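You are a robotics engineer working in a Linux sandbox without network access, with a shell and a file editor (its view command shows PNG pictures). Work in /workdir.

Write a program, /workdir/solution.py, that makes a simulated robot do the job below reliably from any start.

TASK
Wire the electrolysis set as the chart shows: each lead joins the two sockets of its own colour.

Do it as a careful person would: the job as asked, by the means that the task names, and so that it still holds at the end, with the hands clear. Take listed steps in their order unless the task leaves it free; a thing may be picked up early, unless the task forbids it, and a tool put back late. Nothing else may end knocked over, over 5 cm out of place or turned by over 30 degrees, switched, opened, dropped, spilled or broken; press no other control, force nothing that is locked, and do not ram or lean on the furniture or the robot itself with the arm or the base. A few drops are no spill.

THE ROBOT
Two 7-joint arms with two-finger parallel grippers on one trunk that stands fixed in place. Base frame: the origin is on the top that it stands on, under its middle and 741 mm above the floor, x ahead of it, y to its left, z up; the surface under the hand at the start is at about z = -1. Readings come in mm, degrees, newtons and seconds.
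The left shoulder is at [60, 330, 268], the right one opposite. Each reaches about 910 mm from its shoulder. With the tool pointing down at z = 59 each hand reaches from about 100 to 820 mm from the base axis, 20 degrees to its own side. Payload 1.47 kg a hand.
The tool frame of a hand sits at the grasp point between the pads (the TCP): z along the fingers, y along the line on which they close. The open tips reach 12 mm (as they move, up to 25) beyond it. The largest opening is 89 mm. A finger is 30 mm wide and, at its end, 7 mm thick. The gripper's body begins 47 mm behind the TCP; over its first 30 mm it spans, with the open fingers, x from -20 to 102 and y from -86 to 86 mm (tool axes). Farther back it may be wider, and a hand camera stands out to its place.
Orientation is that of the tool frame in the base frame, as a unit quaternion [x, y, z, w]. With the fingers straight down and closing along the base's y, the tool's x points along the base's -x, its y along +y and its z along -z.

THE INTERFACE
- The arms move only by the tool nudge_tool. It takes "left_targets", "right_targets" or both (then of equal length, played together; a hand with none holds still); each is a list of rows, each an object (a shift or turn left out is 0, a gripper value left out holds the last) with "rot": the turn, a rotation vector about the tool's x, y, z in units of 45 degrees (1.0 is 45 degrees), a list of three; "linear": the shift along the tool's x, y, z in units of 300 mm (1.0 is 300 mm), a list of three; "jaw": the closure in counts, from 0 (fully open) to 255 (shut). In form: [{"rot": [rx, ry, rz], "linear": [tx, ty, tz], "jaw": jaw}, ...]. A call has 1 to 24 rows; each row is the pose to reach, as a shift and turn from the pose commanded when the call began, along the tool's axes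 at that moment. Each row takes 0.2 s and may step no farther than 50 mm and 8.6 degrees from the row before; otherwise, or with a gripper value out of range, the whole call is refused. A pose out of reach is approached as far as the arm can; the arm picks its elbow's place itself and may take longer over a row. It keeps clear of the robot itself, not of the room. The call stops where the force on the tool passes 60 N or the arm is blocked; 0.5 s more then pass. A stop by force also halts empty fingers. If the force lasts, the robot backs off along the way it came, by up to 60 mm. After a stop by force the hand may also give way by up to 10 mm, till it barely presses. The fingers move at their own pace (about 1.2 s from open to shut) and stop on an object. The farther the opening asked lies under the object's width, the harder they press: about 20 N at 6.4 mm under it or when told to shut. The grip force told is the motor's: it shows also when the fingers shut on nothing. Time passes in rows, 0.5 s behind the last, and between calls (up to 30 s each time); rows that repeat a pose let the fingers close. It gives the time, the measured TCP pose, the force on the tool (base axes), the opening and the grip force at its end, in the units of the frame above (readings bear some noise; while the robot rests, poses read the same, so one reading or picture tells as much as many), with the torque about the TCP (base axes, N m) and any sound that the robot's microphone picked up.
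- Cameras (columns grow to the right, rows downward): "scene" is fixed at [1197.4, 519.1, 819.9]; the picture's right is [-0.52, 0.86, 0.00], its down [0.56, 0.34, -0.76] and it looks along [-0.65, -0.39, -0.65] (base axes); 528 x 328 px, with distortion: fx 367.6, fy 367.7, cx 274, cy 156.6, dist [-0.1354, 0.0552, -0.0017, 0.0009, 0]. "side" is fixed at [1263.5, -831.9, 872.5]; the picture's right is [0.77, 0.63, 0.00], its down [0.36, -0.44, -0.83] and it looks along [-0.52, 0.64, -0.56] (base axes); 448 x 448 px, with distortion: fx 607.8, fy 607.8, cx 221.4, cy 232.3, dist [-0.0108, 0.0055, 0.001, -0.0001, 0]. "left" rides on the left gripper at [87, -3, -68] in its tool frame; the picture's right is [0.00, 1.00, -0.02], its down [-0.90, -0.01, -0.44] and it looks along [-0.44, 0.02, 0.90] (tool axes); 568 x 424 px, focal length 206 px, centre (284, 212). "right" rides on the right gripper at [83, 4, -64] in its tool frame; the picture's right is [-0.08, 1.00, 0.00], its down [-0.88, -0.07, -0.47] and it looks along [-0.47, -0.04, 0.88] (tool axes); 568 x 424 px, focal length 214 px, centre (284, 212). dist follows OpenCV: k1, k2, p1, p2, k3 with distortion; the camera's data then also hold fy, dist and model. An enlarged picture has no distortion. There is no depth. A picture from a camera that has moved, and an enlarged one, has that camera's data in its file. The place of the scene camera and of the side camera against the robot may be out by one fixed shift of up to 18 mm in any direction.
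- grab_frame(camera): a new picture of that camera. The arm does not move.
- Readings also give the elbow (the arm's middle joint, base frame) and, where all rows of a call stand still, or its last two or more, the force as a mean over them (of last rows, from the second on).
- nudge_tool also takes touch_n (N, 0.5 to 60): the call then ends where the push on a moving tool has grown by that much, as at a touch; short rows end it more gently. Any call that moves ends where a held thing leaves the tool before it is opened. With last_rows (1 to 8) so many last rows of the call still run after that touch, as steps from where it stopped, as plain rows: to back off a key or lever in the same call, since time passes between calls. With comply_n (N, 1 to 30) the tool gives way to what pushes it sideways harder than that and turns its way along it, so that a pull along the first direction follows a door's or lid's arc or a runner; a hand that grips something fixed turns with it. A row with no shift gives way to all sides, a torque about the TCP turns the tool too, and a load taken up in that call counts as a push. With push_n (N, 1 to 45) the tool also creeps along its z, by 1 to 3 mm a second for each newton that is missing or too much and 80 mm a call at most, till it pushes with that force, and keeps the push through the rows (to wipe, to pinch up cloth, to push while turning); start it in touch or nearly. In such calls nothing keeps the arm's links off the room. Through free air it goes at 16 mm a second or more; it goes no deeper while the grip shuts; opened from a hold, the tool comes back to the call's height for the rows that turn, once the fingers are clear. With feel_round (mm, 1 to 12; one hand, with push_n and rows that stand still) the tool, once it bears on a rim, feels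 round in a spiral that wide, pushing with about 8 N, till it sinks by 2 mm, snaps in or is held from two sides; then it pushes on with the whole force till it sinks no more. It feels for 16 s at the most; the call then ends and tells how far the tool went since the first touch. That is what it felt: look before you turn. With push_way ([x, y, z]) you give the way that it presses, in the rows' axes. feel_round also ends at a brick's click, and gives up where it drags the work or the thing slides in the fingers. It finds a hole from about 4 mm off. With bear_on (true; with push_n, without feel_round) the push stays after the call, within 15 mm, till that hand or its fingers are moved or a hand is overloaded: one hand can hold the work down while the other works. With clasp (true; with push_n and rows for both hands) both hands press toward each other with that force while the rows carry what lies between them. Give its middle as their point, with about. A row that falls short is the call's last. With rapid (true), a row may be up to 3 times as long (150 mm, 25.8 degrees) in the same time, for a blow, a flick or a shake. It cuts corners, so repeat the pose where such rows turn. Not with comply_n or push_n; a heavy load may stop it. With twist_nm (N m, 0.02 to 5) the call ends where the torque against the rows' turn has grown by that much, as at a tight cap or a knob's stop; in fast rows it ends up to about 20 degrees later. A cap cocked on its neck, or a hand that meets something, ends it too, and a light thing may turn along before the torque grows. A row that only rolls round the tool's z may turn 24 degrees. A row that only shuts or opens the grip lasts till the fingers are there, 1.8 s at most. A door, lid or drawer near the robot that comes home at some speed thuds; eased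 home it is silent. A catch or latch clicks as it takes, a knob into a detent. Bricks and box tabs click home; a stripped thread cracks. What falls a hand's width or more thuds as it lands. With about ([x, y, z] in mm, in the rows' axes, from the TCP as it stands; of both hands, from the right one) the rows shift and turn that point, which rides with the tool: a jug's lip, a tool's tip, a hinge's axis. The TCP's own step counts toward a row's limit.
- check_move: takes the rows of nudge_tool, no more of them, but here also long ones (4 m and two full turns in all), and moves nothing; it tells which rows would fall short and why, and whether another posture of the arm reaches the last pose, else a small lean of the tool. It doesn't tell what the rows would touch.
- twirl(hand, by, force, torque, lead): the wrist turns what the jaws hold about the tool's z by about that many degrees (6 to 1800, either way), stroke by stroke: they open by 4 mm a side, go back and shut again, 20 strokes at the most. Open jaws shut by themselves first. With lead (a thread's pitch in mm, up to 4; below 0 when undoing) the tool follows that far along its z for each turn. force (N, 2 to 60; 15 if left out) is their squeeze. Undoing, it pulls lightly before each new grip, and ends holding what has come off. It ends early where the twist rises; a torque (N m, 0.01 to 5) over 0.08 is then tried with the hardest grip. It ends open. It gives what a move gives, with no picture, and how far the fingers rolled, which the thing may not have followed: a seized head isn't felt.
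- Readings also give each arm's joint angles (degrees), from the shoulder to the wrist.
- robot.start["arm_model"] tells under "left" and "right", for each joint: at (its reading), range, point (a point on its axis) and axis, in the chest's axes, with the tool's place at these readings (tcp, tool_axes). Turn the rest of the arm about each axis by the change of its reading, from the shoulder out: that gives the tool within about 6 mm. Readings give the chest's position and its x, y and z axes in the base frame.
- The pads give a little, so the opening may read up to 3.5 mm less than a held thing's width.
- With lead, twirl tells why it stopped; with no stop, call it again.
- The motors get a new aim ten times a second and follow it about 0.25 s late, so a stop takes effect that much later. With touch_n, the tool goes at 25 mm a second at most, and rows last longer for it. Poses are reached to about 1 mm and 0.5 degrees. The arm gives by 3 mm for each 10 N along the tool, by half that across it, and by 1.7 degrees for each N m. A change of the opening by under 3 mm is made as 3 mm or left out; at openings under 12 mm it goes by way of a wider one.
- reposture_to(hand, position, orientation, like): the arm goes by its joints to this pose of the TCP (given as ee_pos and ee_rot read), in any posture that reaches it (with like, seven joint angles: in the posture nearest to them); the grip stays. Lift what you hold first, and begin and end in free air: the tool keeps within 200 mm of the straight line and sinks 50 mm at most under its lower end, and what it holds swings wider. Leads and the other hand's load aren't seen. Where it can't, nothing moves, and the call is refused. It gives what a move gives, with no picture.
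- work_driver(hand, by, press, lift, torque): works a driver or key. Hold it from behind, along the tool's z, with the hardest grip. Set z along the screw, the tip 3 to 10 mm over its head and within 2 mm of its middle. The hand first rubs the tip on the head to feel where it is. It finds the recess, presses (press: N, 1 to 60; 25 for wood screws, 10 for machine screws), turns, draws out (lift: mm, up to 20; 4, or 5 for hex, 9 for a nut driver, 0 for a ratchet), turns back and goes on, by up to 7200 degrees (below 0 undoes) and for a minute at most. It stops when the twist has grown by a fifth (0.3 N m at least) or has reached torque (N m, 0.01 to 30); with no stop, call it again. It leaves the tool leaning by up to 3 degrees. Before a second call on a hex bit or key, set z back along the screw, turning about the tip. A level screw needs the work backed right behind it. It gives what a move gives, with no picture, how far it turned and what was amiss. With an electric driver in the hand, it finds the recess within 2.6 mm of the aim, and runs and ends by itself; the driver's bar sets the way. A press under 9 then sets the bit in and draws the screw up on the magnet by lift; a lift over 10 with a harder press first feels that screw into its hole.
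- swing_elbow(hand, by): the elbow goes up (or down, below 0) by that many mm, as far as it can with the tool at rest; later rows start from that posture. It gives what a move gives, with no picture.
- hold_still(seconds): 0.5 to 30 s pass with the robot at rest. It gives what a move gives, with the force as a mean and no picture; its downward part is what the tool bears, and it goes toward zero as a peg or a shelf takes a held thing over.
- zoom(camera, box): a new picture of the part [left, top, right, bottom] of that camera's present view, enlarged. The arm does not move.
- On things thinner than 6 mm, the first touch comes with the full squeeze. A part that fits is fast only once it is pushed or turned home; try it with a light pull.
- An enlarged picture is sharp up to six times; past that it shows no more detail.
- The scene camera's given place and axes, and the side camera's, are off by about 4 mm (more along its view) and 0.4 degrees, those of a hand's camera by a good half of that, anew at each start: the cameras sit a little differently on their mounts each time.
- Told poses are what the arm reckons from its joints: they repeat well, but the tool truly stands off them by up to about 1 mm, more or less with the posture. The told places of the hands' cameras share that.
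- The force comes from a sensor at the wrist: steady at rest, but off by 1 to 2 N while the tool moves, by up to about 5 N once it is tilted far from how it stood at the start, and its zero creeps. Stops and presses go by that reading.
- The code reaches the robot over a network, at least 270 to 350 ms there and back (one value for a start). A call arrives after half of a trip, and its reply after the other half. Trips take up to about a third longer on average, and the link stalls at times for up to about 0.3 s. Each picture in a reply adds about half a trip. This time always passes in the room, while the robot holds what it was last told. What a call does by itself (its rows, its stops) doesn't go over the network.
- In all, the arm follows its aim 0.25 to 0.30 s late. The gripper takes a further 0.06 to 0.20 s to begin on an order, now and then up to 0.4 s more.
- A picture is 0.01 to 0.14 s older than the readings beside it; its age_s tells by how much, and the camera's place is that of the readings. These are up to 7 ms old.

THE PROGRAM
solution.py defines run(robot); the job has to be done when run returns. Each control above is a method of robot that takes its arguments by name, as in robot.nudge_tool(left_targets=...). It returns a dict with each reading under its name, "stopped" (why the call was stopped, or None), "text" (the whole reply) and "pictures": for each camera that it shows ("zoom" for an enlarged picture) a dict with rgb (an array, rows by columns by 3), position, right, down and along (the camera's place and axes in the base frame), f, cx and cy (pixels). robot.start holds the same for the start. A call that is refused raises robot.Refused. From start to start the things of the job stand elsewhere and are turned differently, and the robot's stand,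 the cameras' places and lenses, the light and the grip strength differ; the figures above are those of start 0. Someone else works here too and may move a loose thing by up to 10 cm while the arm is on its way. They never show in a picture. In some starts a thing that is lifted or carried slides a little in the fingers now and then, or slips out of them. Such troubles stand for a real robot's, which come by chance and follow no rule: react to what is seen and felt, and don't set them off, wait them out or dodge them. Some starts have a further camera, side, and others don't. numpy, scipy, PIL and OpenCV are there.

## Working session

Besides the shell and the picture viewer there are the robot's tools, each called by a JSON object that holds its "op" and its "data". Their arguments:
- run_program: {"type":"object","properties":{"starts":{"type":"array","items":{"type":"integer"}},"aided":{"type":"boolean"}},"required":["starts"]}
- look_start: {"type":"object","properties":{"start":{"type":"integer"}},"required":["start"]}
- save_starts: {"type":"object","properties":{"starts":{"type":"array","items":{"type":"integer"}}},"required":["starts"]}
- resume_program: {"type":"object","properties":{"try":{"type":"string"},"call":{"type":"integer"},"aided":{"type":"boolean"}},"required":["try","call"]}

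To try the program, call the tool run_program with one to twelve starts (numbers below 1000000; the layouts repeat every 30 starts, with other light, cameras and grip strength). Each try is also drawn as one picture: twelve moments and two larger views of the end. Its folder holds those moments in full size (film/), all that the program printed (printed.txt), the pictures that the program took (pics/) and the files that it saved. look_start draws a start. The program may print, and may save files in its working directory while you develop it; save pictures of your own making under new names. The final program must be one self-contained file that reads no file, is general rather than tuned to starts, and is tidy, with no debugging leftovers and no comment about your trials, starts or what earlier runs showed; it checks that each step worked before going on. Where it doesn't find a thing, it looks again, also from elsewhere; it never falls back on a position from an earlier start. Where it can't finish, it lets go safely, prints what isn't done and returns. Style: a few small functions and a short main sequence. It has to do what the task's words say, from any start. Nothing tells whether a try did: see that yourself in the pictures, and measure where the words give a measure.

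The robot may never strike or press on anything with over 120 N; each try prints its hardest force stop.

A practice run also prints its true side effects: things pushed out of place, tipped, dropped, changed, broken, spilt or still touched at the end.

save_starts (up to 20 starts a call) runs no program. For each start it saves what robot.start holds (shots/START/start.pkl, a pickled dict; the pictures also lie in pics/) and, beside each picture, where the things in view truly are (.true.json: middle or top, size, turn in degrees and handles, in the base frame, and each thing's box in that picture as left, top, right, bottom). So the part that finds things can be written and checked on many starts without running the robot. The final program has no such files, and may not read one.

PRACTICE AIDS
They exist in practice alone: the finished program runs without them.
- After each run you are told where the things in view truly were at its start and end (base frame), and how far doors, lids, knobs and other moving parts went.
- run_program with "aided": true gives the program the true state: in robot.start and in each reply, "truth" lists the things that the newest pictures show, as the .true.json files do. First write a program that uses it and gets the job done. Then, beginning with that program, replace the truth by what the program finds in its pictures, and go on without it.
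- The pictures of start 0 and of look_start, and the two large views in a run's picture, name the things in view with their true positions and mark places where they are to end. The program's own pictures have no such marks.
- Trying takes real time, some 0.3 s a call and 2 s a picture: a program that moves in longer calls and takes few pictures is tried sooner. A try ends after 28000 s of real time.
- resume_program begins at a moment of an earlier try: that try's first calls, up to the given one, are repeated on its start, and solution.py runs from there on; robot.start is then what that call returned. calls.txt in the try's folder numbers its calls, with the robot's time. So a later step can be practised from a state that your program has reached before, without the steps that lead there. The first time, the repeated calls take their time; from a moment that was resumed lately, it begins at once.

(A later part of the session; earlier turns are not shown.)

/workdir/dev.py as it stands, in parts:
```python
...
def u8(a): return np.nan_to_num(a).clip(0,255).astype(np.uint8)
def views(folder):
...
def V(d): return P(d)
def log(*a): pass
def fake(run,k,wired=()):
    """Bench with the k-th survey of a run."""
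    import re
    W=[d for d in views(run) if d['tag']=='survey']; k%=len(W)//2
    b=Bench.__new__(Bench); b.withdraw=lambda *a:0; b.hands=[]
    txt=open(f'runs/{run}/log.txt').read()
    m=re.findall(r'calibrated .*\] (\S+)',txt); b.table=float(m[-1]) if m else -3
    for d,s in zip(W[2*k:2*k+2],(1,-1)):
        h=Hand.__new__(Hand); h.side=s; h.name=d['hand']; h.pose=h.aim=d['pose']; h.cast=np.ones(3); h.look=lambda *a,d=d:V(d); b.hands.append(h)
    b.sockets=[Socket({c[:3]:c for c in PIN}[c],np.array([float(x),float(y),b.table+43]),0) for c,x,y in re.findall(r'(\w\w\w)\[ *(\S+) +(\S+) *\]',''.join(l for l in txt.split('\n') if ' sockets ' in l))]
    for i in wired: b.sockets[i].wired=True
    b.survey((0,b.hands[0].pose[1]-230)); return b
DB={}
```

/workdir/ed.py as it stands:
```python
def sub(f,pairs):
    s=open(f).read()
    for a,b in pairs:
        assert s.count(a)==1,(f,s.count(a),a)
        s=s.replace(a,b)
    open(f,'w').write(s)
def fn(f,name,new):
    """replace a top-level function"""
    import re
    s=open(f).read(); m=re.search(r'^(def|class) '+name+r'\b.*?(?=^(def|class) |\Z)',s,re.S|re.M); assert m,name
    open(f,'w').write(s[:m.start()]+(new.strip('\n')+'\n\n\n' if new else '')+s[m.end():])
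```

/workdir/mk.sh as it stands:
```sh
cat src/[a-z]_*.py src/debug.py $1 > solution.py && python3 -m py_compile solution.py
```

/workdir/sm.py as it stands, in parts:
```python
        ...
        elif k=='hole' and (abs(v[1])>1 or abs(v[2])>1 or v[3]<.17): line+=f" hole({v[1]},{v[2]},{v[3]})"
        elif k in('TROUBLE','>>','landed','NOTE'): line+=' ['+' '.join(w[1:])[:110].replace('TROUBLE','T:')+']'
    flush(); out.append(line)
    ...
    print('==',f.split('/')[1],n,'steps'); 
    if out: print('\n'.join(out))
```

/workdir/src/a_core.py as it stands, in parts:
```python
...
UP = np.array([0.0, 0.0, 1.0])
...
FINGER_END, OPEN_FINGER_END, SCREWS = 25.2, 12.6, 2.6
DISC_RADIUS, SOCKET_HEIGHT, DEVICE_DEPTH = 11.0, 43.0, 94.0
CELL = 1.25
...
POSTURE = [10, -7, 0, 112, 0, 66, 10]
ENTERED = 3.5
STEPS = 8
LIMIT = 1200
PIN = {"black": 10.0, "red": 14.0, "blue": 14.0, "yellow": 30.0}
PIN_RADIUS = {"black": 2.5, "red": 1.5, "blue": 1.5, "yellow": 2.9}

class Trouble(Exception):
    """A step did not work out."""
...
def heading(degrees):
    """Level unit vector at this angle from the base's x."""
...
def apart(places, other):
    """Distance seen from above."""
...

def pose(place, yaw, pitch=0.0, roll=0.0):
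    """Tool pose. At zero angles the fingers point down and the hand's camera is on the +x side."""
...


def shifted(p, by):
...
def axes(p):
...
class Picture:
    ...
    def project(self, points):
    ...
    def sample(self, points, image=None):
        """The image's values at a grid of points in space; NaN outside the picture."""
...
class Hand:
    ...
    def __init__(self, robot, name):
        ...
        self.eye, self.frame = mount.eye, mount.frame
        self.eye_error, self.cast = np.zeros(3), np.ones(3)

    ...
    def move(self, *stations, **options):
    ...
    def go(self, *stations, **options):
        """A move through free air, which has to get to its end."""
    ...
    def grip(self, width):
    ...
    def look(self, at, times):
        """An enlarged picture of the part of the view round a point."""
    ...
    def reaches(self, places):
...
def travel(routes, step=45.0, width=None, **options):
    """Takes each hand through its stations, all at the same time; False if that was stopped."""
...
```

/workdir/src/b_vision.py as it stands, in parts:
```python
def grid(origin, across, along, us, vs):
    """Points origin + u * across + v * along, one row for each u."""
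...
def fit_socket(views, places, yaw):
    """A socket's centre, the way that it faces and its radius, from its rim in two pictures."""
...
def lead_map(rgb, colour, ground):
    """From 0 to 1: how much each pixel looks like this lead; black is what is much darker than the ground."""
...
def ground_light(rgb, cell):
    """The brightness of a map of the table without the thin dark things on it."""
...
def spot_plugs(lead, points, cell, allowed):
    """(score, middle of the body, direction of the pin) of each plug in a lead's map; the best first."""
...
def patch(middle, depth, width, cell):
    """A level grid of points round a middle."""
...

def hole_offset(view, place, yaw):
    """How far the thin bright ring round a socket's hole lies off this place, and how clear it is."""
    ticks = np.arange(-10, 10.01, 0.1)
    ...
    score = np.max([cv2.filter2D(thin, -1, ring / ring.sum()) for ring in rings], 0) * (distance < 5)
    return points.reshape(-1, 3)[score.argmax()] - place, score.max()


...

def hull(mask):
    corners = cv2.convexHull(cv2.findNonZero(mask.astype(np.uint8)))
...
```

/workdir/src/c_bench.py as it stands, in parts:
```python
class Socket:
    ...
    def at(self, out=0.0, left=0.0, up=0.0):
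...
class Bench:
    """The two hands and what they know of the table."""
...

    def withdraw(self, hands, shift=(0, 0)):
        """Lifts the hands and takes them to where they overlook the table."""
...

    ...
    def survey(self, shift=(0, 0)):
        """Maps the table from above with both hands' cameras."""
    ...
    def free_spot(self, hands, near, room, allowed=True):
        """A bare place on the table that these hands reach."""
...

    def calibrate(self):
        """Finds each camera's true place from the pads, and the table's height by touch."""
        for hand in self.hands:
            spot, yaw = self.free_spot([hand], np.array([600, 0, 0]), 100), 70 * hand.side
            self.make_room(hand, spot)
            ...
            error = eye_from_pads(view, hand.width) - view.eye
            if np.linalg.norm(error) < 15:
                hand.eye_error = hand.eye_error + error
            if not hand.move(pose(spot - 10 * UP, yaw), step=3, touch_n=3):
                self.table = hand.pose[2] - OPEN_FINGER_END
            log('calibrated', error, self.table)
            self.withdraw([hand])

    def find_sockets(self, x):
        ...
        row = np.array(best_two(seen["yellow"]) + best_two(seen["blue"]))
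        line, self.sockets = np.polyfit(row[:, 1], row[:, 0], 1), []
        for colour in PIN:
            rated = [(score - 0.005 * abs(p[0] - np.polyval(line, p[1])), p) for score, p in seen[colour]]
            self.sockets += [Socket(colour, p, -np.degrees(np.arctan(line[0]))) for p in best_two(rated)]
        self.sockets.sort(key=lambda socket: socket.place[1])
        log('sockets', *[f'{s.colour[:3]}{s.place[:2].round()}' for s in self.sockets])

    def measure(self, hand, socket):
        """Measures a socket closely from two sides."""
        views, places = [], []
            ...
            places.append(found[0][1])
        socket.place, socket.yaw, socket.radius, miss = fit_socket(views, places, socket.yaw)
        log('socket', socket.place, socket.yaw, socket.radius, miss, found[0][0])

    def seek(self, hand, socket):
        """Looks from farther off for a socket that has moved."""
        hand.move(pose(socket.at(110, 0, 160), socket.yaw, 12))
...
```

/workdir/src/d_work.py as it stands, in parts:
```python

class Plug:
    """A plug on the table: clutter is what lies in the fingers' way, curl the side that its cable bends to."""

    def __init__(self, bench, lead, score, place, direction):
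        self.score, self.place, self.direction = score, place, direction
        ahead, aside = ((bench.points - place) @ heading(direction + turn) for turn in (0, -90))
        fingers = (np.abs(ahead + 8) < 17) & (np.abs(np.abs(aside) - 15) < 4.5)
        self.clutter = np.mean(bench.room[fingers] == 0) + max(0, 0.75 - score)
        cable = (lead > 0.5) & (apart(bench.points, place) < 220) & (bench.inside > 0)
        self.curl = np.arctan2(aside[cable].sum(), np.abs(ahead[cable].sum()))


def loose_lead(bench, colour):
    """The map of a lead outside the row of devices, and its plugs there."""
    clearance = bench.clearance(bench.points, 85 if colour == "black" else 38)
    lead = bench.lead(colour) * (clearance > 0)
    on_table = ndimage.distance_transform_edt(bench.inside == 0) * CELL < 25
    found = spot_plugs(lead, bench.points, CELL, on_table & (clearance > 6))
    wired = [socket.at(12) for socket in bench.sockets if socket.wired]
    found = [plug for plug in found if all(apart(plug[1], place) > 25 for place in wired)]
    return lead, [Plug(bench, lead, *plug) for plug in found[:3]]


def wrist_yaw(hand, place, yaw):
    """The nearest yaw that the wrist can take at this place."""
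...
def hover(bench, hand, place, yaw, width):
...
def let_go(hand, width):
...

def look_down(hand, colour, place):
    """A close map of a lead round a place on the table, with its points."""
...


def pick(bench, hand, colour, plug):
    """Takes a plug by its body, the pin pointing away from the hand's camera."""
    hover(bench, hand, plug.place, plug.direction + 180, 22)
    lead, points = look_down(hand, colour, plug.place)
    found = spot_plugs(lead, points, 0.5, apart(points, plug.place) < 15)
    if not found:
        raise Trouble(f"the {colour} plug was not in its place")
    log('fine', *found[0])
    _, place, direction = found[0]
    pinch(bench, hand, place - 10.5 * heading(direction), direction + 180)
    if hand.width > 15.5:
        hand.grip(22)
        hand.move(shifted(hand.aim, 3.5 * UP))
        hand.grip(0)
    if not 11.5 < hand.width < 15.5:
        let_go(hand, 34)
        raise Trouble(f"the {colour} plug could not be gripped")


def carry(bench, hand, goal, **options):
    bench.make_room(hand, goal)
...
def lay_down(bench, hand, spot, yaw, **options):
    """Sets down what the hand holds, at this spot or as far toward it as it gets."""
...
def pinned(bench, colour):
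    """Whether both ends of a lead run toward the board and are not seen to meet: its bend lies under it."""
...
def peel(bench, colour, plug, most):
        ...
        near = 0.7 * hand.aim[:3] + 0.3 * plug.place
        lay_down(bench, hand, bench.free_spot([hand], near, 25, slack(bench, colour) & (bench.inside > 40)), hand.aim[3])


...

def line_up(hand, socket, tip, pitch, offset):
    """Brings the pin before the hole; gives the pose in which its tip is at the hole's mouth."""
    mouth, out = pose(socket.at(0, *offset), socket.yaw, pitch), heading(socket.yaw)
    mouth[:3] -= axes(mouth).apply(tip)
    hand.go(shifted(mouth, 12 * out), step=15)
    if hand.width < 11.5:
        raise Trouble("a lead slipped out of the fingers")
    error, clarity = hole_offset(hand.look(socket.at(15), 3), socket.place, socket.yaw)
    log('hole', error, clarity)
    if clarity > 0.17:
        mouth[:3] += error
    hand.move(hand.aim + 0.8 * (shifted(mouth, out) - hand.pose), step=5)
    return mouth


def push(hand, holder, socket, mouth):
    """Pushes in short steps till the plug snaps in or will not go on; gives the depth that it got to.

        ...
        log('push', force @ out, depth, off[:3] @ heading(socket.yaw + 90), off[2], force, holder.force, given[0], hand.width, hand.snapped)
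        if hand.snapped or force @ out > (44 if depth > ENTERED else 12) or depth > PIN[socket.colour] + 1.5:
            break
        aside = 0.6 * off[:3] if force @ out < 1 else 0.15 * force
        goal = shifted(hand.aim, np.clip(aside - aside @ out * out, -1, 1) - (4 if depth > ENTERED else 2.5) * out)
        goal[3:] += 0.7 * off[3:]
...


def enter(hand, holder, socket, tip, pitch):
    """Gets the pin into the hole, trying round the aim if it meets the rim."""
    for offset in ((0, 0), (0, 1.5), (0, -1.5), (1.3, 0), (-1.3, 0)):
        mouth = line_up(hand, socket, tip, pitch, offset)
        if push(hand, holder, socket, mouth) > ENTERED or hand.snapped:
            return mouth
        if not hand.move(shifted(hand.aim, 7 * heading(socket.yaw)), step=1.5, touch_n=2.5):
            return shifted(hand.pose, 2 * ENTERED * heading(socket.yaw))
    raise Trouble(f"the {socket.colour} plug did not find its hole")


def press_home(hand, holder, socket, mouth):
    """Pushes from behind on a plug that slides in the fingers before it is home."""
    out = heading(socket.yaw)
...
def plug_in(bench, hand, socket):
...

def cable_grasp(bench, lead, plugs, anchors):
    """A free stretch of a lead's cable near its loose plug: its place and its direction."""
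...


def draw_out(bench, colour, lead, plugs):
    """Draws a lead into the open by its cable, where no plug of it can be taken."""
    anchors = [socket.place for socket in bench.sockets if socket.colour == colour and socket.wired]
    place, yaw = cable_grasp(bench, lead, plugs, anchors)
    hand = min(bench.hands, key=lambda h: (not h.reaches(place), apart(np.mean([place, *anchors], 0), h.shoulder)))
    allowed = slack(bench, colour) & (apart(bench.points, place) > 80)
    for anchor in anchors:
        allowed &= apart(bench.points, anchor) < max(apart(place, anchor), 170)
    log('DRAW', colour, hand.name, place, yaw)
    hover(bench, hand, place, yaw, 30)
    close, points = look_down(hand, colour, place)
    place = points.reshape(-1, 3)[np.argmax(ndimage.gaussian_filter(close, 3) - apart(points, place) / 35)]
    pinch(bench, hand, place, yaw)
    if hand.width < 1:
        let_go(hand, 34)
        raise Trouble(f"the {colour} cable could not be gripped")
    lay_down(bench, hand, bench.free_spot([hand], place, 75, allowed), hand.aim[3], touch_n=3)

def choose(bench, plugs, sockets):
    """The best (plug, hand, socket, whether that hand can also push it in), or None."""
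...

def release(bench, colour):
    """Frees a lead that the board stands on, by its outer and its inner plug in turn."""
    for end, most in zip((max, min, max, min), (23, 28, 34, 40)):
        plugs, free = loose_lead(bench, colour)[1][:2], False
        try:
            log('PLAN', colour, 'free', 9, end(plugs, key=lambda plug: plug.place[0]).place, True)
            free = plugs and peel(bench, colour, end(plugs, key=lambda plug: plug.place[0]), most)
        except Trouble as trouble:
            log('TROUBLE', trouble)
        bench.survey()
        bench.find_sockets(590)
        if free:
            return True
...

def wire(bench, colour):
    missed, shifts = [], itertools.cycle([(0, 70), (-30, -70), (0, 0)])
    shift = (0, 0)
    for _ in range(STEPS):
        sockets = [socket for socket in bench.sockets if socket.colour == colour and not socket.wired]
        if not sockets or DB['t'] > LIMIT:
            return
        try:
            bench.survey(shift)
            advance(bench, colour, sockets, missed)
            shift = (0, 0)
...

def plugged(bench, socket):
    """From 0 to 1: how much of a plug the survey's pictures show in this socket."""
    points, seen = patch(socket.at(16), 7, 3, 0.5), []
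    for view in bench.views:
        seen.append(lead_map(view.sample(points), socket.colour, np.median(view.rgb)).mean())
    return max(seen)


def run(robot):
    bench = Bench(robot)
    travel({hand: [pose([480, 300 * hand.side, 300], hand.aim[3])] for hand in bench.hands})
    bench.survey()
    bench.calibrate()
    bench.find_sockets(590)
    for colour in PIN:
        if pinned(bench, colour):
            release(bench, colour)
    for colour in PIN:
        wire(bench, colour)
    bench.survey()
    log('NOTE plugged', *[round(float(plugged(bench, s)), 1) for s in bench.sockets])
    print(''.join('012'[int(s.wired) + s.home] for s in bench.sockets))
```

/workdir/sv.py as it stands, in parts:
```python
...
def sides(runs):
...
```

View /workdir/v/g.jpg

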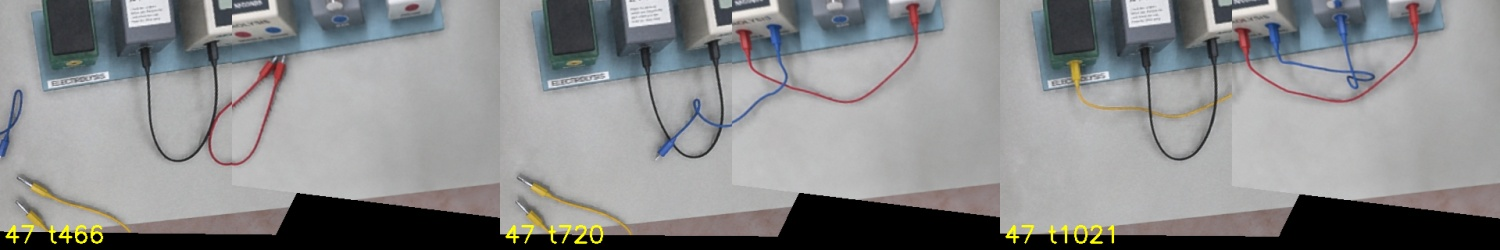

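```bash
cd /workdir && cp -r src src_v4 && python3 - <<'E'
from ed import *
sub('src/a_core.py',[('DISC_RADIUS, SOCKET_HEIGHT, DEVICE_DEPTH = 11.0, 43.0, 94.0','DISC_RADIUS, SOCKET_HEIGHT, DEVICE_DEPTH = 11.0, 41.9, 94.0'),
('ENTERED = 3.5\nSTEPS = 8\nLIMIT = 1200\n','STEPS = 10\nLIMIT = 1500\n'),
('PIN_RADIUS =','ENTERED = {"black": 3.5, "red": 6.0, "blue": 6.0, "yellow": 10.0}\nPIN_RADIUS ='),
('        self.eye_error, self.cast = np.zeros(3), np.ones(3)','        self.eye_error, self.cast, self.table = np.zeros(3), np.ones(3), None'),
('''def pose(place''','''def at_height(eye, place, height):
    """The point at this height on the line of sight to a place."""
    return eye + (place - eye) * (height - eye[2]) / (place[2] - eye[2])


def pose(place''')])
sub('src/b_vision.py',[('''def hole_offset(view, place, yaw):
    """How far the thin bright ring round a socket's hole lies off this place, and how clear it is."""''','''def spot_hole(view, place, yaw):
    """The middle of the thin bright ring round a socket's hole, and how clear that is."""'''),
('[score.argmax()] - place, score.max()','[score.argmax()], score.max()')])
sub('src/c_bench.py',[('''            if not hand.move(pose(spot - 10 * UP, yaw), step=3, touch_n=3):
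                self.table = hand.pose[2] - OPEN_FINGER_END
''','''            if hand.move(pose(spot - 10 * UP, yaw), step=3, touch_n=3):
                raise Trouble("the table was not felt")
            self.table = hand.table = hand.pose[2] - OPEN_FINGER_END
'''),
('''            if np.linalg.norm(error) < 15:
                hand.eye_error = hand.eye_error + error
''','''            if np.linalg.norm(error) > 15:
                raise Trouble("the pads were not seen clearly")
            hand.eye_error = hand.eye_error + error
'''),
('''    def calibrate(self):''','''    def calibrate(self, near):'''),
('self.free_spot([hand], np.array([600, 0, 0]), 100)','self.free_spot([hand], near, 100)'),
('''        line, self.sockets = np.polyfit(row[:, 1], row[:, 0], 1), []''','''        line, sockets = np.polyfit(row[:, 1], row[:, 0], 1), []'''),
('self.sockets += [Socket','sockets += [Socket'),
('self.sockets.sort(key=lambda socket: socket.place[1])','self.sockets = sorted(sockets, key=lambda socket: socket.place[1])'),
('''        """Measures a socket closely from two sides."""''','''        """Measures a socket closely from two sides. Its size tells its height more surely than the two views do."""'''),
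('''        socket.place, socket.yaw, socket.radius, miss = fit_socket(views, places, socket.yaw)
        log('socket', socket.place, socket.yaw, socket.radius, miss, found[0][0])
''','''        place, socket.yaw, socket.radius, miss = fit_socket(views, places, socket.yaw)
        rise = np.clip(0.75 * (hand.table + SOCKET_HEIGHT * socket.radius / DISC_RADIUS - place[2]), -2, 2)
        socket.place = at_height((views[0].eye + views[1].eye) / 2, place, place[2] + rise)
        log('socket', socket.place, socket.yaw, socket.radius, miss, found[0][0], rise)
''')])
f='src/d_work.py'
fn(f,'Plug','''
class Plug:
    """A plug on the table: clutter is what lies in the fingers' way, curl the side that its cable bends to."""

    def __init__(self, bench, lead, score, place, direction):
        self.place, self.direction = place, direction
        ahead, aside = ((bench.points - place) @ heading(direction + turn) for turn in (0, -90))
        fingers = (np.abs(ahead + 8) < 17) & (np.abs(np.abs(aside) - 15) < 4.5)
        cable = (lead > 0.3) & (apart(bench.points, place) < 220) & (bench.inside > 0)
        around = np.mean(bench.room[apart(bench.points, place) < 45] > 0)
        self.score = score - max(0, 0.5 - around) - 0.2 * (bench.clearance(place, np.inf) < -40)
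        self.clutter = np.mean(bench.room[fingers] == 0) + max(0, 0.75 - self.score)
        self.curl = np.arctan2(aside[cable].sum(), np.abs(ahead[cable].sum()))
''')
fn(f,'loose_lead','''
def loose_lead(bench, colour):
    """The map of a lead outside the row of devices, and its plugs there; the surest first."""
    clearance = bench.clearance(bench.points, 85 if colour == "black" else 38)
    lead = bench.lead(colour) * (clearance > 0)
    on_table = ndimage.distance_transform_edt(bench.inside == 0) * CELL < 25
    found = spot_plugs(lead, bench.points, CELL, on_table & (clearance > 6))
    found = [plug for plug in found if all(apart(plug[1], s.at(12)) > 25 for s in bench.pair(colour, True))]
    plugs = sorted((Plug(bench, lead, *plug) for plug in found[:6]), key=lambda plug: -plug.score)
    count = len(bench.pair(colour, False))
    return lead, [p for rank, p in enumerate(plugs) if p.score > (0.45 if rank < count else plugs[0].score - 0.1)]
''')
sub('src/c_bench.py',[('''    def withdraw(''','''    def pair(self, colour, wired):
        """Those of a colour's sockets that are wired, or those that are not."""
        return [socket for socket in self.sockets if socket.colour == colour and socket.wired == wired]

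    def withdraw(''')])
fn(f,'pinch','''
def pinch(hand, place, yaw, landings=(0,)):
    """Lowers the fingers till they touch, and shuts them just above that.

    They come down at the first of the landings (distances along yaw) that is bare, and sweep from there."""
    grasp = pose([*place[:2], hand.table + FINGER_END], wrist_yaw(hand, place, yaw))
    above = [shifted(grasp, landings[0] * heading(yaw) + 60 * UP)]
    for landing in landings:
        station = shifted(grasp, landing * heading(yaw))
        hand.go(*above, shifted(station, 20 * UP))
        hand.move(shifted(station, -6 * UP), step=2.5, touch_n=3)
        gap, above = max(hand.pose[2] - grasp[2], -0.5), [shifted(station, 20 * UP)]
        if landing or gap > 2.2: log('NOTE land', landing, round(gap))
        if gap < 2.2:
            break
    grasp[2] += gap + 1
    if landing:
        hand.move(shifted(station, (gap + 1.3) * UP), shifted(grasp, 0.3 * UP), step=4, touch_n=6)
    hand.move(*[grasp] * 5, width=0)
    log('pinch', hand.name, hand.pose, 'gap', gap, 'width', hand.width)
''')
fn(f,'look_down','''
def look_down(hand, place):
    """Close maps of the leads round a place on the table, and their points."""
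    points = patch(place, 85, 85, 0.5)
    rgb = hand.look(place, 2.6).sample(points)
    ground = ground_light(rgb, 0.5)
    return {colour: lead_map(rgb, colour, ground) for colour in PIN}, points


def landings(bench, things, place, yaw):
    """Distances along yaw from a grasp at which the fingers may come down clear of these things; the best first."""
    along, aside = ((things - place) @ heading(yaw + turn) for turn in (0, 90))
    in_lanes = along[np.abs(np.abs(aside) - 14.5) < 4]
    cost = {d: np.sum(np.abs(in_lanes - d) < (20 if d else 15)) + abs(d) - 0.3 * d for d in range(-52, 57, 4)
            if d == 0 or bench.clearance(place + d * heading(yaw)) > 52}
    best = {min([d for d in cost if d * way > 0] or [0], key=cost.get) for way in (-1, 0, 1)}
    order = sorted(best, key=cost.get)
    return order + [0] * (order[-1] != 0)
''')
fn(f,'pick','''
def pick(bench, hand, colour, plug):
    """Takes a plug by its body, the pin pointing away from the hand's camera."""
    hover(bench, hand, plug.place, plug.direction + 180, 22)
    leads, points = look_down(hand, plug.place)
    found = spot_plugs(leads[colour], points, 0.5, apart(points, plug.place) < 15)
    if not found:
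        raise Trouble(f"the {colour} plug was not in its place")
    log('fine', *found[0])
    yaw = found[0][2] + 180
    place = found[0][1] + 10.5 * heading(yaw)
    pinch(hand, place, yaw, landings(bench, points[np.max(list(leads.values()), 0) > 0.7], place, yaw))
    if hand.width > 15.5:
        hand.grip(22)
        hand.move(shifted(hand.aim, 3.5 * UP))
        hand.grip(0)
    if not 11.5 < hand.width < 15.5:
        let_go(hand, 34)
        raise Trouble(f"the {colour} plug could not be gripped")
''')
fn(f,'line_up','''
def line_up(hand, socket, tip, pitch, offset):
    """Brings the pin before the hole; gives the pose in which its tip is at the hole's mouth."""
    mouth, out = pose(socket.at(0, *offset), socket.yaw, pitch), heading(socket.yaw)
    mouth[:3] -= axes(mouth).apply(tip)
    hand.go(shifted(mouth, 12 * out), step=15)
    if hand.width < 11.5:
        raise Trouble("a lead slipped out of the fingers")
    view = hand.look(socket.at(15), 3)
    hole, clarity = spot_hole(view, socket.place, socket.yaw)
    moved = (at_height(view.eye, hole, socket.place[2]) - socket.place) * (clarity > 0.17)
    log('hole', moved[[2, 1, 0]], clarity)
    socket.place, mouth = socket.place + moved, shifted(mouth, moved)
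    hand.move(hand.aim + 0.8 * (shifted(mouth, out) - hand.pose), step=5)
    return mouth
''')
sub(f,[('''        if hand.snapped or force @ out > (44 if depth > ENTERED else 12) or depth > PIN[socket.colour] + 1.5:
            break''','''        entered, tipping = depth > ENTERED[socket.colour], abs(off[2]) > 4.5
        if hand.snapped or tipping or force @ out > (44 if entered else 11) or depth > PIN[socket.colour] + 2.5:
            break'''),('(4 if depth > ENTERED else 2.5)','(4 if entered else 2.5)')])
fn(f,'enter','''
def enter(hand, holder, socket, tip, pitch):
    """Pushes the pin in till it snaps or holds against a light pull, trying round the aim if it meets the rim."""
    out = heading(socket.yaw)
    for offset in ((0, 0), (0, -1.4), (0, 1.4), (1.3, 0), (-1.3, 0)):
        mouth = line_up(hand, socket, tip, pitch, offset)
        depth = push(hand, holder, socket, mouth)
        if hand.snapped or not hand.move(shifted(hand.aim, (depth + 5) * out), step=1.5, touch_n=2.5):
            return mouth
        if depth > ENTERED[socket.colour]:
            break
    raise Trouble(f"the {socket.colour} plug did not find its hole")
''')
fn(f,'slack','''
def slack(bench, colour, length=270):
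    """The places before the board to which a lead can be taken, held this far from its wired end."""
    allowed = (bench.clearance(bench.points, np.inf) > 95) & (bench.inside > 35)
    for socket in bench.pair(colour, True):
        allowed &= apart(bench.points, socket.place) < length
    return allowed
''')
sub(f,[('slack(bench, colour) & (bench.inside > 40)','slack(bench, colour)')])
sub('src/b_vision.py',[('''def hull(''','''def way_along(mask, start):
    """How far each cell of a map lies from the start cells, going through the mask; 0 where no way leads."""
    way = np.zeros(mask.shape)
    for step in range(1, 300):
        grown = cv2.dilate(start.astype(np.uint8), cv2.getStructuringElement(step % 2, (3, 3))).astype(bool) & mask
        way[grown & ~start], start = step * CELL, grown
    return way


def hull(''')])
fn(f,'cable_grasp','''
def cable_grasp(bench, colour, lead, plugs):
    """A free stretch of cable near a lead's loose plug: its place, direction and distance from the wired end."""
    cable = (ndimage.gaussian_filter(lead, 1) > 0.35) & (bench.clearance(bench.points) > 60) & (bench.inside > 0)
    parts = ndimage.label(cable, np.ones((3, 3)))[0]
    sizes = np.bincount(parts.ravel(), (cable & (bench.inside > 20)).ravel())
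    cable &= (sizes[parts] >= 0.3 * sizes.max()) & np.any([hand.reaches(bench.points) for hand in bench.hands], 0)
    for plug in plugs:
        cable &= apart(bench.points, plug.place) > 42
    if not cable.any():
        raise Trouble(f"the {colour} lead was not found")
    others = (bench.room == 0) & (ndimage.maximum_filter(lead, 5) < 0.3)
    merit = -ndimage.uniform_filter(800.0 * (bench.room == 0) + 2000 * others, int(40 / CELL))
    merit -= apart(bench.points, plugs[0].place) if plugs else np.minimum(bench.inside, bench.clearance(bench.points))
    way = np.zeros(lead.shape)
    for socket in bench.pair(colour, True):
        way = 45 + way_along(ndimage.maximum_filter(lead, 7) > 0.4, apart(bench.points, socket.at(30)) < 20)
        way = np.maximum(way, apart(bench.points, socket.place))
    best = np.where(cable, merit + 2 * np.minimum(way, 260), -np.inf).argmax()
    place = bench.points.reshape(-1, 3)[best]
    near = bench.points[cable & (apart(bench.points, place) < 18)]
    direction = np.linalg.svd(near - near.mean(0))[2][0]
    return place, np.degrees(np.arctan(direction[1] / (direction[0] + 1e-9))), way.flat[best]
''')
fn(f,'draw_out','''
def draw_out(bench, colour, lead, plugs):
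    """Draws a lead into the open by its cable, where no plug of it can be taken."""
    place, yaw, length = cable_grasp(bench, colour, lead, plugs)
    middle = np.mean([place] + [socket.place for socket in bench.pair(colour, True)], 0)
    hand = min(bench.hands, key=lambda h: (not h.reaches(place), apart(middle, h.shoulder)))
    spot = bench.free_spot([hand], place, 75, slack(bench, colour, length - 10) & (apart(bench.points, place) > 80))
    log('DRAW', colour, hand.name, place, yaw, length, spot)
    hover(bench, hand, place, yaw, 26)
    leads, points = look_down(hand, place)
    place = points.reshape(-1, 3)[np.argmax(ndimage.gaussian_filter(leads[colour], 3) - apart(points, place) / 35)]
    pinch(hand, place, yaw)
    if hand.width < 1:
        let_go(hand, 34)
        raise Trouble(f"the {colour} cable could not be gripped")
    lay_down(bench, hand, spot, hand.aim[3], touch_n=3)
''')
fn(f,'advance','''
def advance(bench, colour, missed):
    """One step of work on a lead: a plug goes into a socket, or to where the right hand for that reaches it."""
    lead, plugs = loose_lead(bench, colour)
    for p in plugs: log('plug', colour, p.score, p.place, p.direction, 'clutter', p.clutter, 'curl', p.curl)
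    untried = [plug for plug in plugs if all(apart(plug.place, place) > 10 for place in missed)]
    choice = choose(bench, untried, bench.pair(colour, False))
    if choice is None:
        missed.clear()
        return draw_out(bench, colour, lead, plugs)
    plug, hand, socket, direct = choice
    log('PLAN', colour, hand.name, bench.sockets.index(socket), plug.place, direct)
    if direct:
        bench.measure(hand, socket)
    missed.append(plug.place)
    pick(bench, hand, colour, plug)
    missed.clear()
    try:
        if direct:
            plug_in(bench, hand, socket)
    finally:
        if 2 < hand.width < 17:
            hands = [hand] if direct else bench.hands
            lay_down(bench, hand, bench.free_spot(hands, socket.at(130), 40, slack(bench, colour)), socket.yaw)


def attempt(step, *things):
    """What a step gives, or True if it gives nothing; False if it did not work out."""
    try:
        return step(*things) in (None, True)
    except Trouble as trouble:
        log('TROUBLE', trouble)
        return False


def get_ready(bench):
    """Calibrates the hands and finds the sockets, from other places if need be."""
    travel({hand: [pose([480, 300 * hand.side, 300], hand.aim[3])] for hand in bench.hands})
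    for dx, dy in LOOKOUTS:
        if attempt(bench.survey, (dx, dy)) and attempt(bench.calibrate, np.array([600, 3 * dy, 0])):
            if any(attempt(bench.find_sockets, x) for x in (590, 630, 555)):
                return
    raise Trouble("the table or the sockets were not found")
''')
fn(f,'release','''
def release(bench, colour):
    """Frees a lead that the board stands on, by its outer and its inner plug in turn."""
    for end, most in zip((max, min, max, min), (23, 28, 34, 40)):
        plugs = loose_lead(bench, colour)[1][:2]
        if plugs: log('PLAN', colour, 'free', 9, end(plugs, key=lambda plug: plug.place[0]).place, True)
        free = plugs and attempt(peel, bench, colour, end(plugs, key=lambda plug: plug.place[0]), most)
        bench.survey()
        attempt(bench.find_sockets, 590)
        if free:
            return
''')
fn(f,'wire','''
def wire(bench, colour):
    """Works on a lead till both its plugs are in; after a mishap the table is looked at from elsewhere."""
    missed, mishaps = [], 0
    for _ in range(STEPS):
        if not bench.pair(colour, False) or DB['t'] > LIMIT:
            return
        worked = attempt(bench.survey, LOOKOUTS[mishaps % len(LOOKOUTS)]) and attempt(advance, bench, colour, missed)
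        mishaps = 0 if worked else mishaps + 1
''')
fn(f,'plugged','''
def plugged(bench, socket):
    """From 0 to 1: how much of a plug's back end the survey's pictures show before this socket."""
    points = grid(socket.place, heading(socket.yaw), heading(socket.yaw + 90), np.arange(24, 36), np.arange(-9, 10))
    seen = [lead_map(view.sample(points), socket.colour, 0.8 * np.median(view.rgb)).mean(0) for view in bench.views]
    return ndimage.uniform_filter1d(seen, 4).max()


def review(bench):
    """Marks a socket as not wired where none of several surveys shows its plug."""
    doubted = [socket for socket in bench.sockets if socket.wired]
    for lookout in LOOKOUTS:
        bench.survey(lookout)
        log('NOTE plugged', *[round(float(plugged(bench, s)), 1) for s in bench.sockets])
        doubted = [socket for socket in doubted if plugged(bench, socket) < 0.5]
        if not doubted:
            return
    for socket in doubted:
        socket.wired = socket.home = False
''')
fn(f,'run','''
def run(robot):
    bench = Bench(robot)
    try:
        get_ready(bench)
        for colour in PIN:
            if pinned(bench, colour):
                release(bench, colour)
        for _ in range(2):
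            if not all(socket.wired for socket in bench.sockets):
                for colour in PIN:
                    wire(bench, colour)
                review(bench)
    except (Trouble, robot.Refused) as trouble:
        print("Stopped:", trouble)
        bench.withdraw(bench.hands)
    undone = [colour for colour in PIN if sum(socket.home for socket in bench.pair(colour, True)) < 2]
    print("Not plugged home at both ends: " + ", ".join(undone) if undone else "All four leads are plugged in.")
''')
sub('src/a_core.py',[('STEPS = 10','LOOKOUTS = [(0, 0), (0, 70), (-30, -70)]\nSTEPS = 10')])
sub('dev.py',[("h.side=s;","h.side=s; h.shoulder=np.array([60,330.*s,268]);")])
sub('sm.py',[("        elif k in('TROUBLE'","        elif k=='NOTE' and w[2]=='plugged' and min(v)>.7: pass\n        elif k in('TROUBLE'"),("    if out: print('\\n'.join(out))","    if out: print('\\n'.join(o.replace('] [NOTE','')[:240] for o in out))")])
E
sh mk.sh; cat > t17.py <<'E'
from dev import *
for run,k in (('025_start12',-1),('025_start12',1),('025_start5',-1),('025_start26',-1),('025_start47',-1),('015_start0',-1),('015_start0',1),('017_start2',1),('017_start2',-1),('023_start8',1)):
    import re
    b=fake(run,k); b.sockets=b.sockets[-8:]; y=-np.degrees(np.arctan(np.polyfit([s.place[1] for s in b.sockets],[s.place[0] for s in b.sockets],1)[0]))
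    for s in b.sockets: s.yaw=y
    print(run,k,[round(float(plugged(b,s)),1) for s in b.sockets])
for run,k,c,w in (('025_start5',1,'black',[]),('025_start5',5,'black',[]),('025_start26',5,'black',[2]),('025_start26',9,'black',[2]),('025_start47',6,'red',[1,2])):
    b=fake(run,k); b.sockets=b.sockets[-8:]
    for i in w: b.sockets[i].wired=True
    lead,pl=loose_lead(b,c); print(run,k,[(round(float(p.score),2),p.place[:2].round().tolist()) for p in pl],cable_grasp(b,c,lead,pl))
for run,c,ts in (('025_start5','black',(68,110,166,195)),('025_start26','blue',(1087,840)),('025_start12','black',(60,))):
    b=fake(run,1); b.sockets=b.sockets[-8:]; W=[d for d in views(run) if d['tag']=='look_down']
    for t in ts:
        d=min(W,key=lambda d:abs(d['t']-t)); h=b.hands[0]; h.look=lambda *a:V(d); leads,points=look_down(h,d['at']); found=spot_plugs(leads[c],points,.5,apart(points,d['at'])<15); yaw=found[0][2]+180
        print(run,t,landings(b,points[np.max(list(leads.values()),0)>.7],found[0][1]+10.5*heading(yaw),yaw))
E
python3 t17.py;  python3 mp.py 2 025_start26:391,606:-300,300
```

```text
025_start12 -1 [1.0, 1.0, 1.0, 1.0, 1.0, 1.0, 1.0, 1.0]
025_start12 1 [0.0, 0.1, 0.3, 0.0, 0.0, 0.1, 0.1, 0.0]
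025_start5 -1 [1.0, 0.0, 0.0, 1.0, 1.0, 1.0, 1.0, 1.0]
025_start26 -1 [0.0, 0.0, 0.2, 0.0, 0.0, 0.1, 1.0, 1.0]
025_start47 -1 [1.0, 0.9, 1.0, 1.0, 1.0, 1.0, 1.0, 1.0]
015_start0 -1 [1.0, 1.0, 1.0, 1.0, 1.0, 1.0, 1.0, 1.0]
015_start0 1 [0.0, 0.0, 0.0, 0.0, 0.0, 0.2, 0.2, 0.0]
017_start2 1 [0.0, 0.0, 0.0, 0.0, 0.0, 0.0, 0.0, 0.0]
017_start2 -1 [1.0, 1.0, 1.0, 0.9, 0.1, 0.2, 1.0, 1.0]
023_start8 1 [0.0, 0.0, 0.2, 0.0, 0.0, 0.1, 0.0, 0.0]
025_start5 1 [(0.63, [542.0, 72.0]), (0.62, [436.0, 611.0]), (0.58, [373.0, 612.0]), (0.56, [552.0, 84.0]), (0.55, [450.0, 612.0])] (array([546.25, 163.75,   2.8 ]), np.float64(71.24695284923104), np.float64(0.0))
025_start5 5 [(0.69, [561.0, 148.0]), (0.66, [540.0, 145.0]), (0.64, [435.0, 611.0])] (array([550. , 212.5,   2.8]), np.float64(-79.60902496466323), np.float64(0.0))
025_start26 5 [(0.72, [475.0, -126.0])] (array([611.25, -78.75,   3.1 ]), np.float64(54.22169518907667), np.float64(180.4345449186491))
025_start26 9 [(0.64, [456.0, -141.0])] (array([ 597.5 , -126.25,    3.1 ]), np.float64(54.07475197292658), np.float64(191.25))
025_start47 6 [(0.77, [520.0, 46.0]), (0.75, [519.0, 24.0])] (array([561.25,  36.25,  -1.3 ]), np.float64(-15.84243935340564), np.float64(0.0))
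025_start5 68 [-36, 56, 0]
025_start5 110 [44, -52, 0]
025_start5 166 [-24, 56, 0]
025_start5 195 [-36, 56, 0]
025_start26 1087 [44, -20, 0]
025_start26 840 [0, 4, -4, 0]
025_start12 60 [32, -36, 0]
```

View /workdir/v/g.jpg

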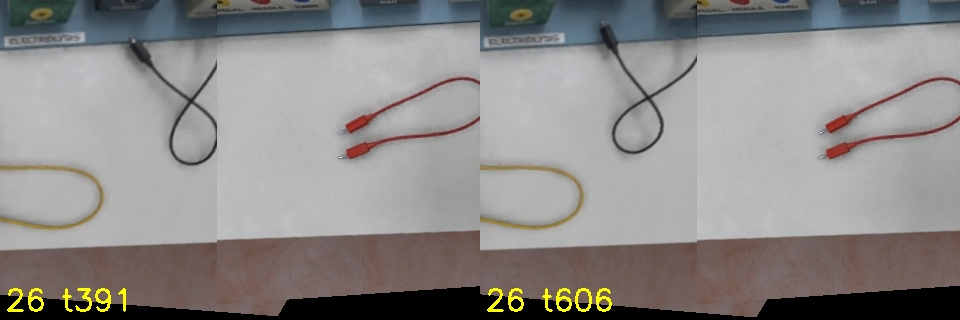

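```bash
cd /workdir && python3 - <<'E'
from ed import *
f='src/d_work.py'
sub(f,[('if d == 0 or bench.clearance','if d == 0 or abs(d) > 20 and bench.clearance'),
('''    merit -= apart(bench.points, plugs[0].place) if plugs else np.minimum(bench.inside, bench.clearance(bench.points))
    way = np.zeros(lead.shape)
    for socket in bench.pair(colour, True):
        way = 45 + way_along(ndimage.maximum_filter(lead, 7) > 0.4, apart(bench.points, socket.at(30)) < 20)
        way = np.maximum(way, apart(bench.points, socket.place))
    best = np.where(cable, merit + 2 * np.minimum(way, 260), -np.inf).argmax()
''','''    way = cable_run(bench, colour, lead, plugs)
    best = np.where(cable, merit + 2 * way, -np.inf).argmax()
'''),
('''def cable_grasp(''','''def cable_run(bench, colour, lead, plugs):
    """For each cell, about how much cable lies between it and the lead's other end than the one that is wanted."""
    if plugs:
        return 260 - 1.3 * apart(bench.points, plugs[0].place - 50 * heading(plugs[0].direction))
    for socket in bench.pair(colour, True):
        way = 45 + way_along(ndimage.maximum_filter(lead, 7) > 0.4, apart(bench.points, socket.at(30)) < 20)
        return np.clip(way, apart(bench.points, socket.place), 260)
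    return 260 - np.minimum(bench.inside, bench.clearance(bench.points)) / 2


def cable_grasp(''')])
E
python3 - <<'E'
from dev import *
b=fake('017_start2',-1); ims=[]
for v in b.views:
    im=u8(v.rgb)[...,::-1].copy()
    for s in b.sockets: s.yaw=7; cv2.circle(im,tuple(v.project(s.at(30)).astype(int).tolist()),2,(0,255,0),-1)
    ims.append(im[::-1,::-1][:280])
cv2.imwrite('v/g.jpg',np.hstack(ims[::-1]))
E
```

```text
(no output)
```

View /workdir/v/g.jpg

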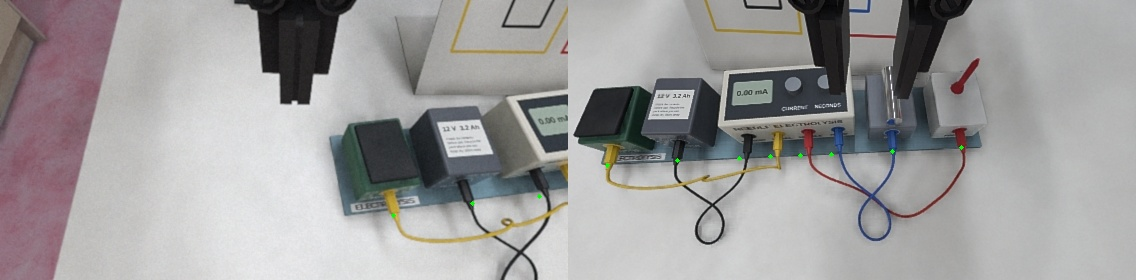

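```bash
cd /workdir && sed -i 's/np.arange(24, 36), np.arange(-9, 10))/np.arange(22, 34), np.arange(-17, 18))/' src/d_work.py && sh mk.sh && python3 -m pyflakes solution.py 2>&1 | head; python3 t17.py | sed -n '9,15p' | cut -c1-200
```

```text
python3.13: No module named pyflakes
017_start2 -1 [1.0, 1.0, 1.0, 1.0, 1.0, 1.0, 1.0, 1.0]
023_start8 1 [0.0, 0.0, 0.2, 0.0, 0.0, 0.2, 0.1, 0.0]
025_start5 1 [(0.63, [542.0, 72.0]), (0.62, [436.0, 611.0]), (0.58, [373.0, 612.0]), (0.56, [552.0, 84.0]), (0.55, [450.0, 612.0])] (array([533.75, 143.75,   2.8 ]), np.float64(76.68208351046698), np.
025_start5 5 [(0.69, [561.0, 148.0]), (0.66, [540.0, 145.0]), (0.64, [435.0, 611.0])] (array([548.75, 210.  ,   2.8 ]), np.float64(-78.7985148591274), np.float64(242.06229297019368))
025_start26 5 [(0.72, [475.0, -126.0])] (array([513.75, -95.  ,   3.1 ]), np.float64(50.66036922523741), np.float64(258.7055350651498))
025_start26 9 [(0.64, [456.0, -141.0])] (array([ 500.  , -116.25,    3.1 ]), np.float64(40.256494519686115), np.float64(259.41665124598853))
025_start47 6 [(0.77, [520.0, 46.0]), (0.75, [519.0, 24.0])] (array([567.5 ,  28.75,  -1.3 ]), np.float64(-17.23611875663471), np.float64(259.1527026758834))
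```

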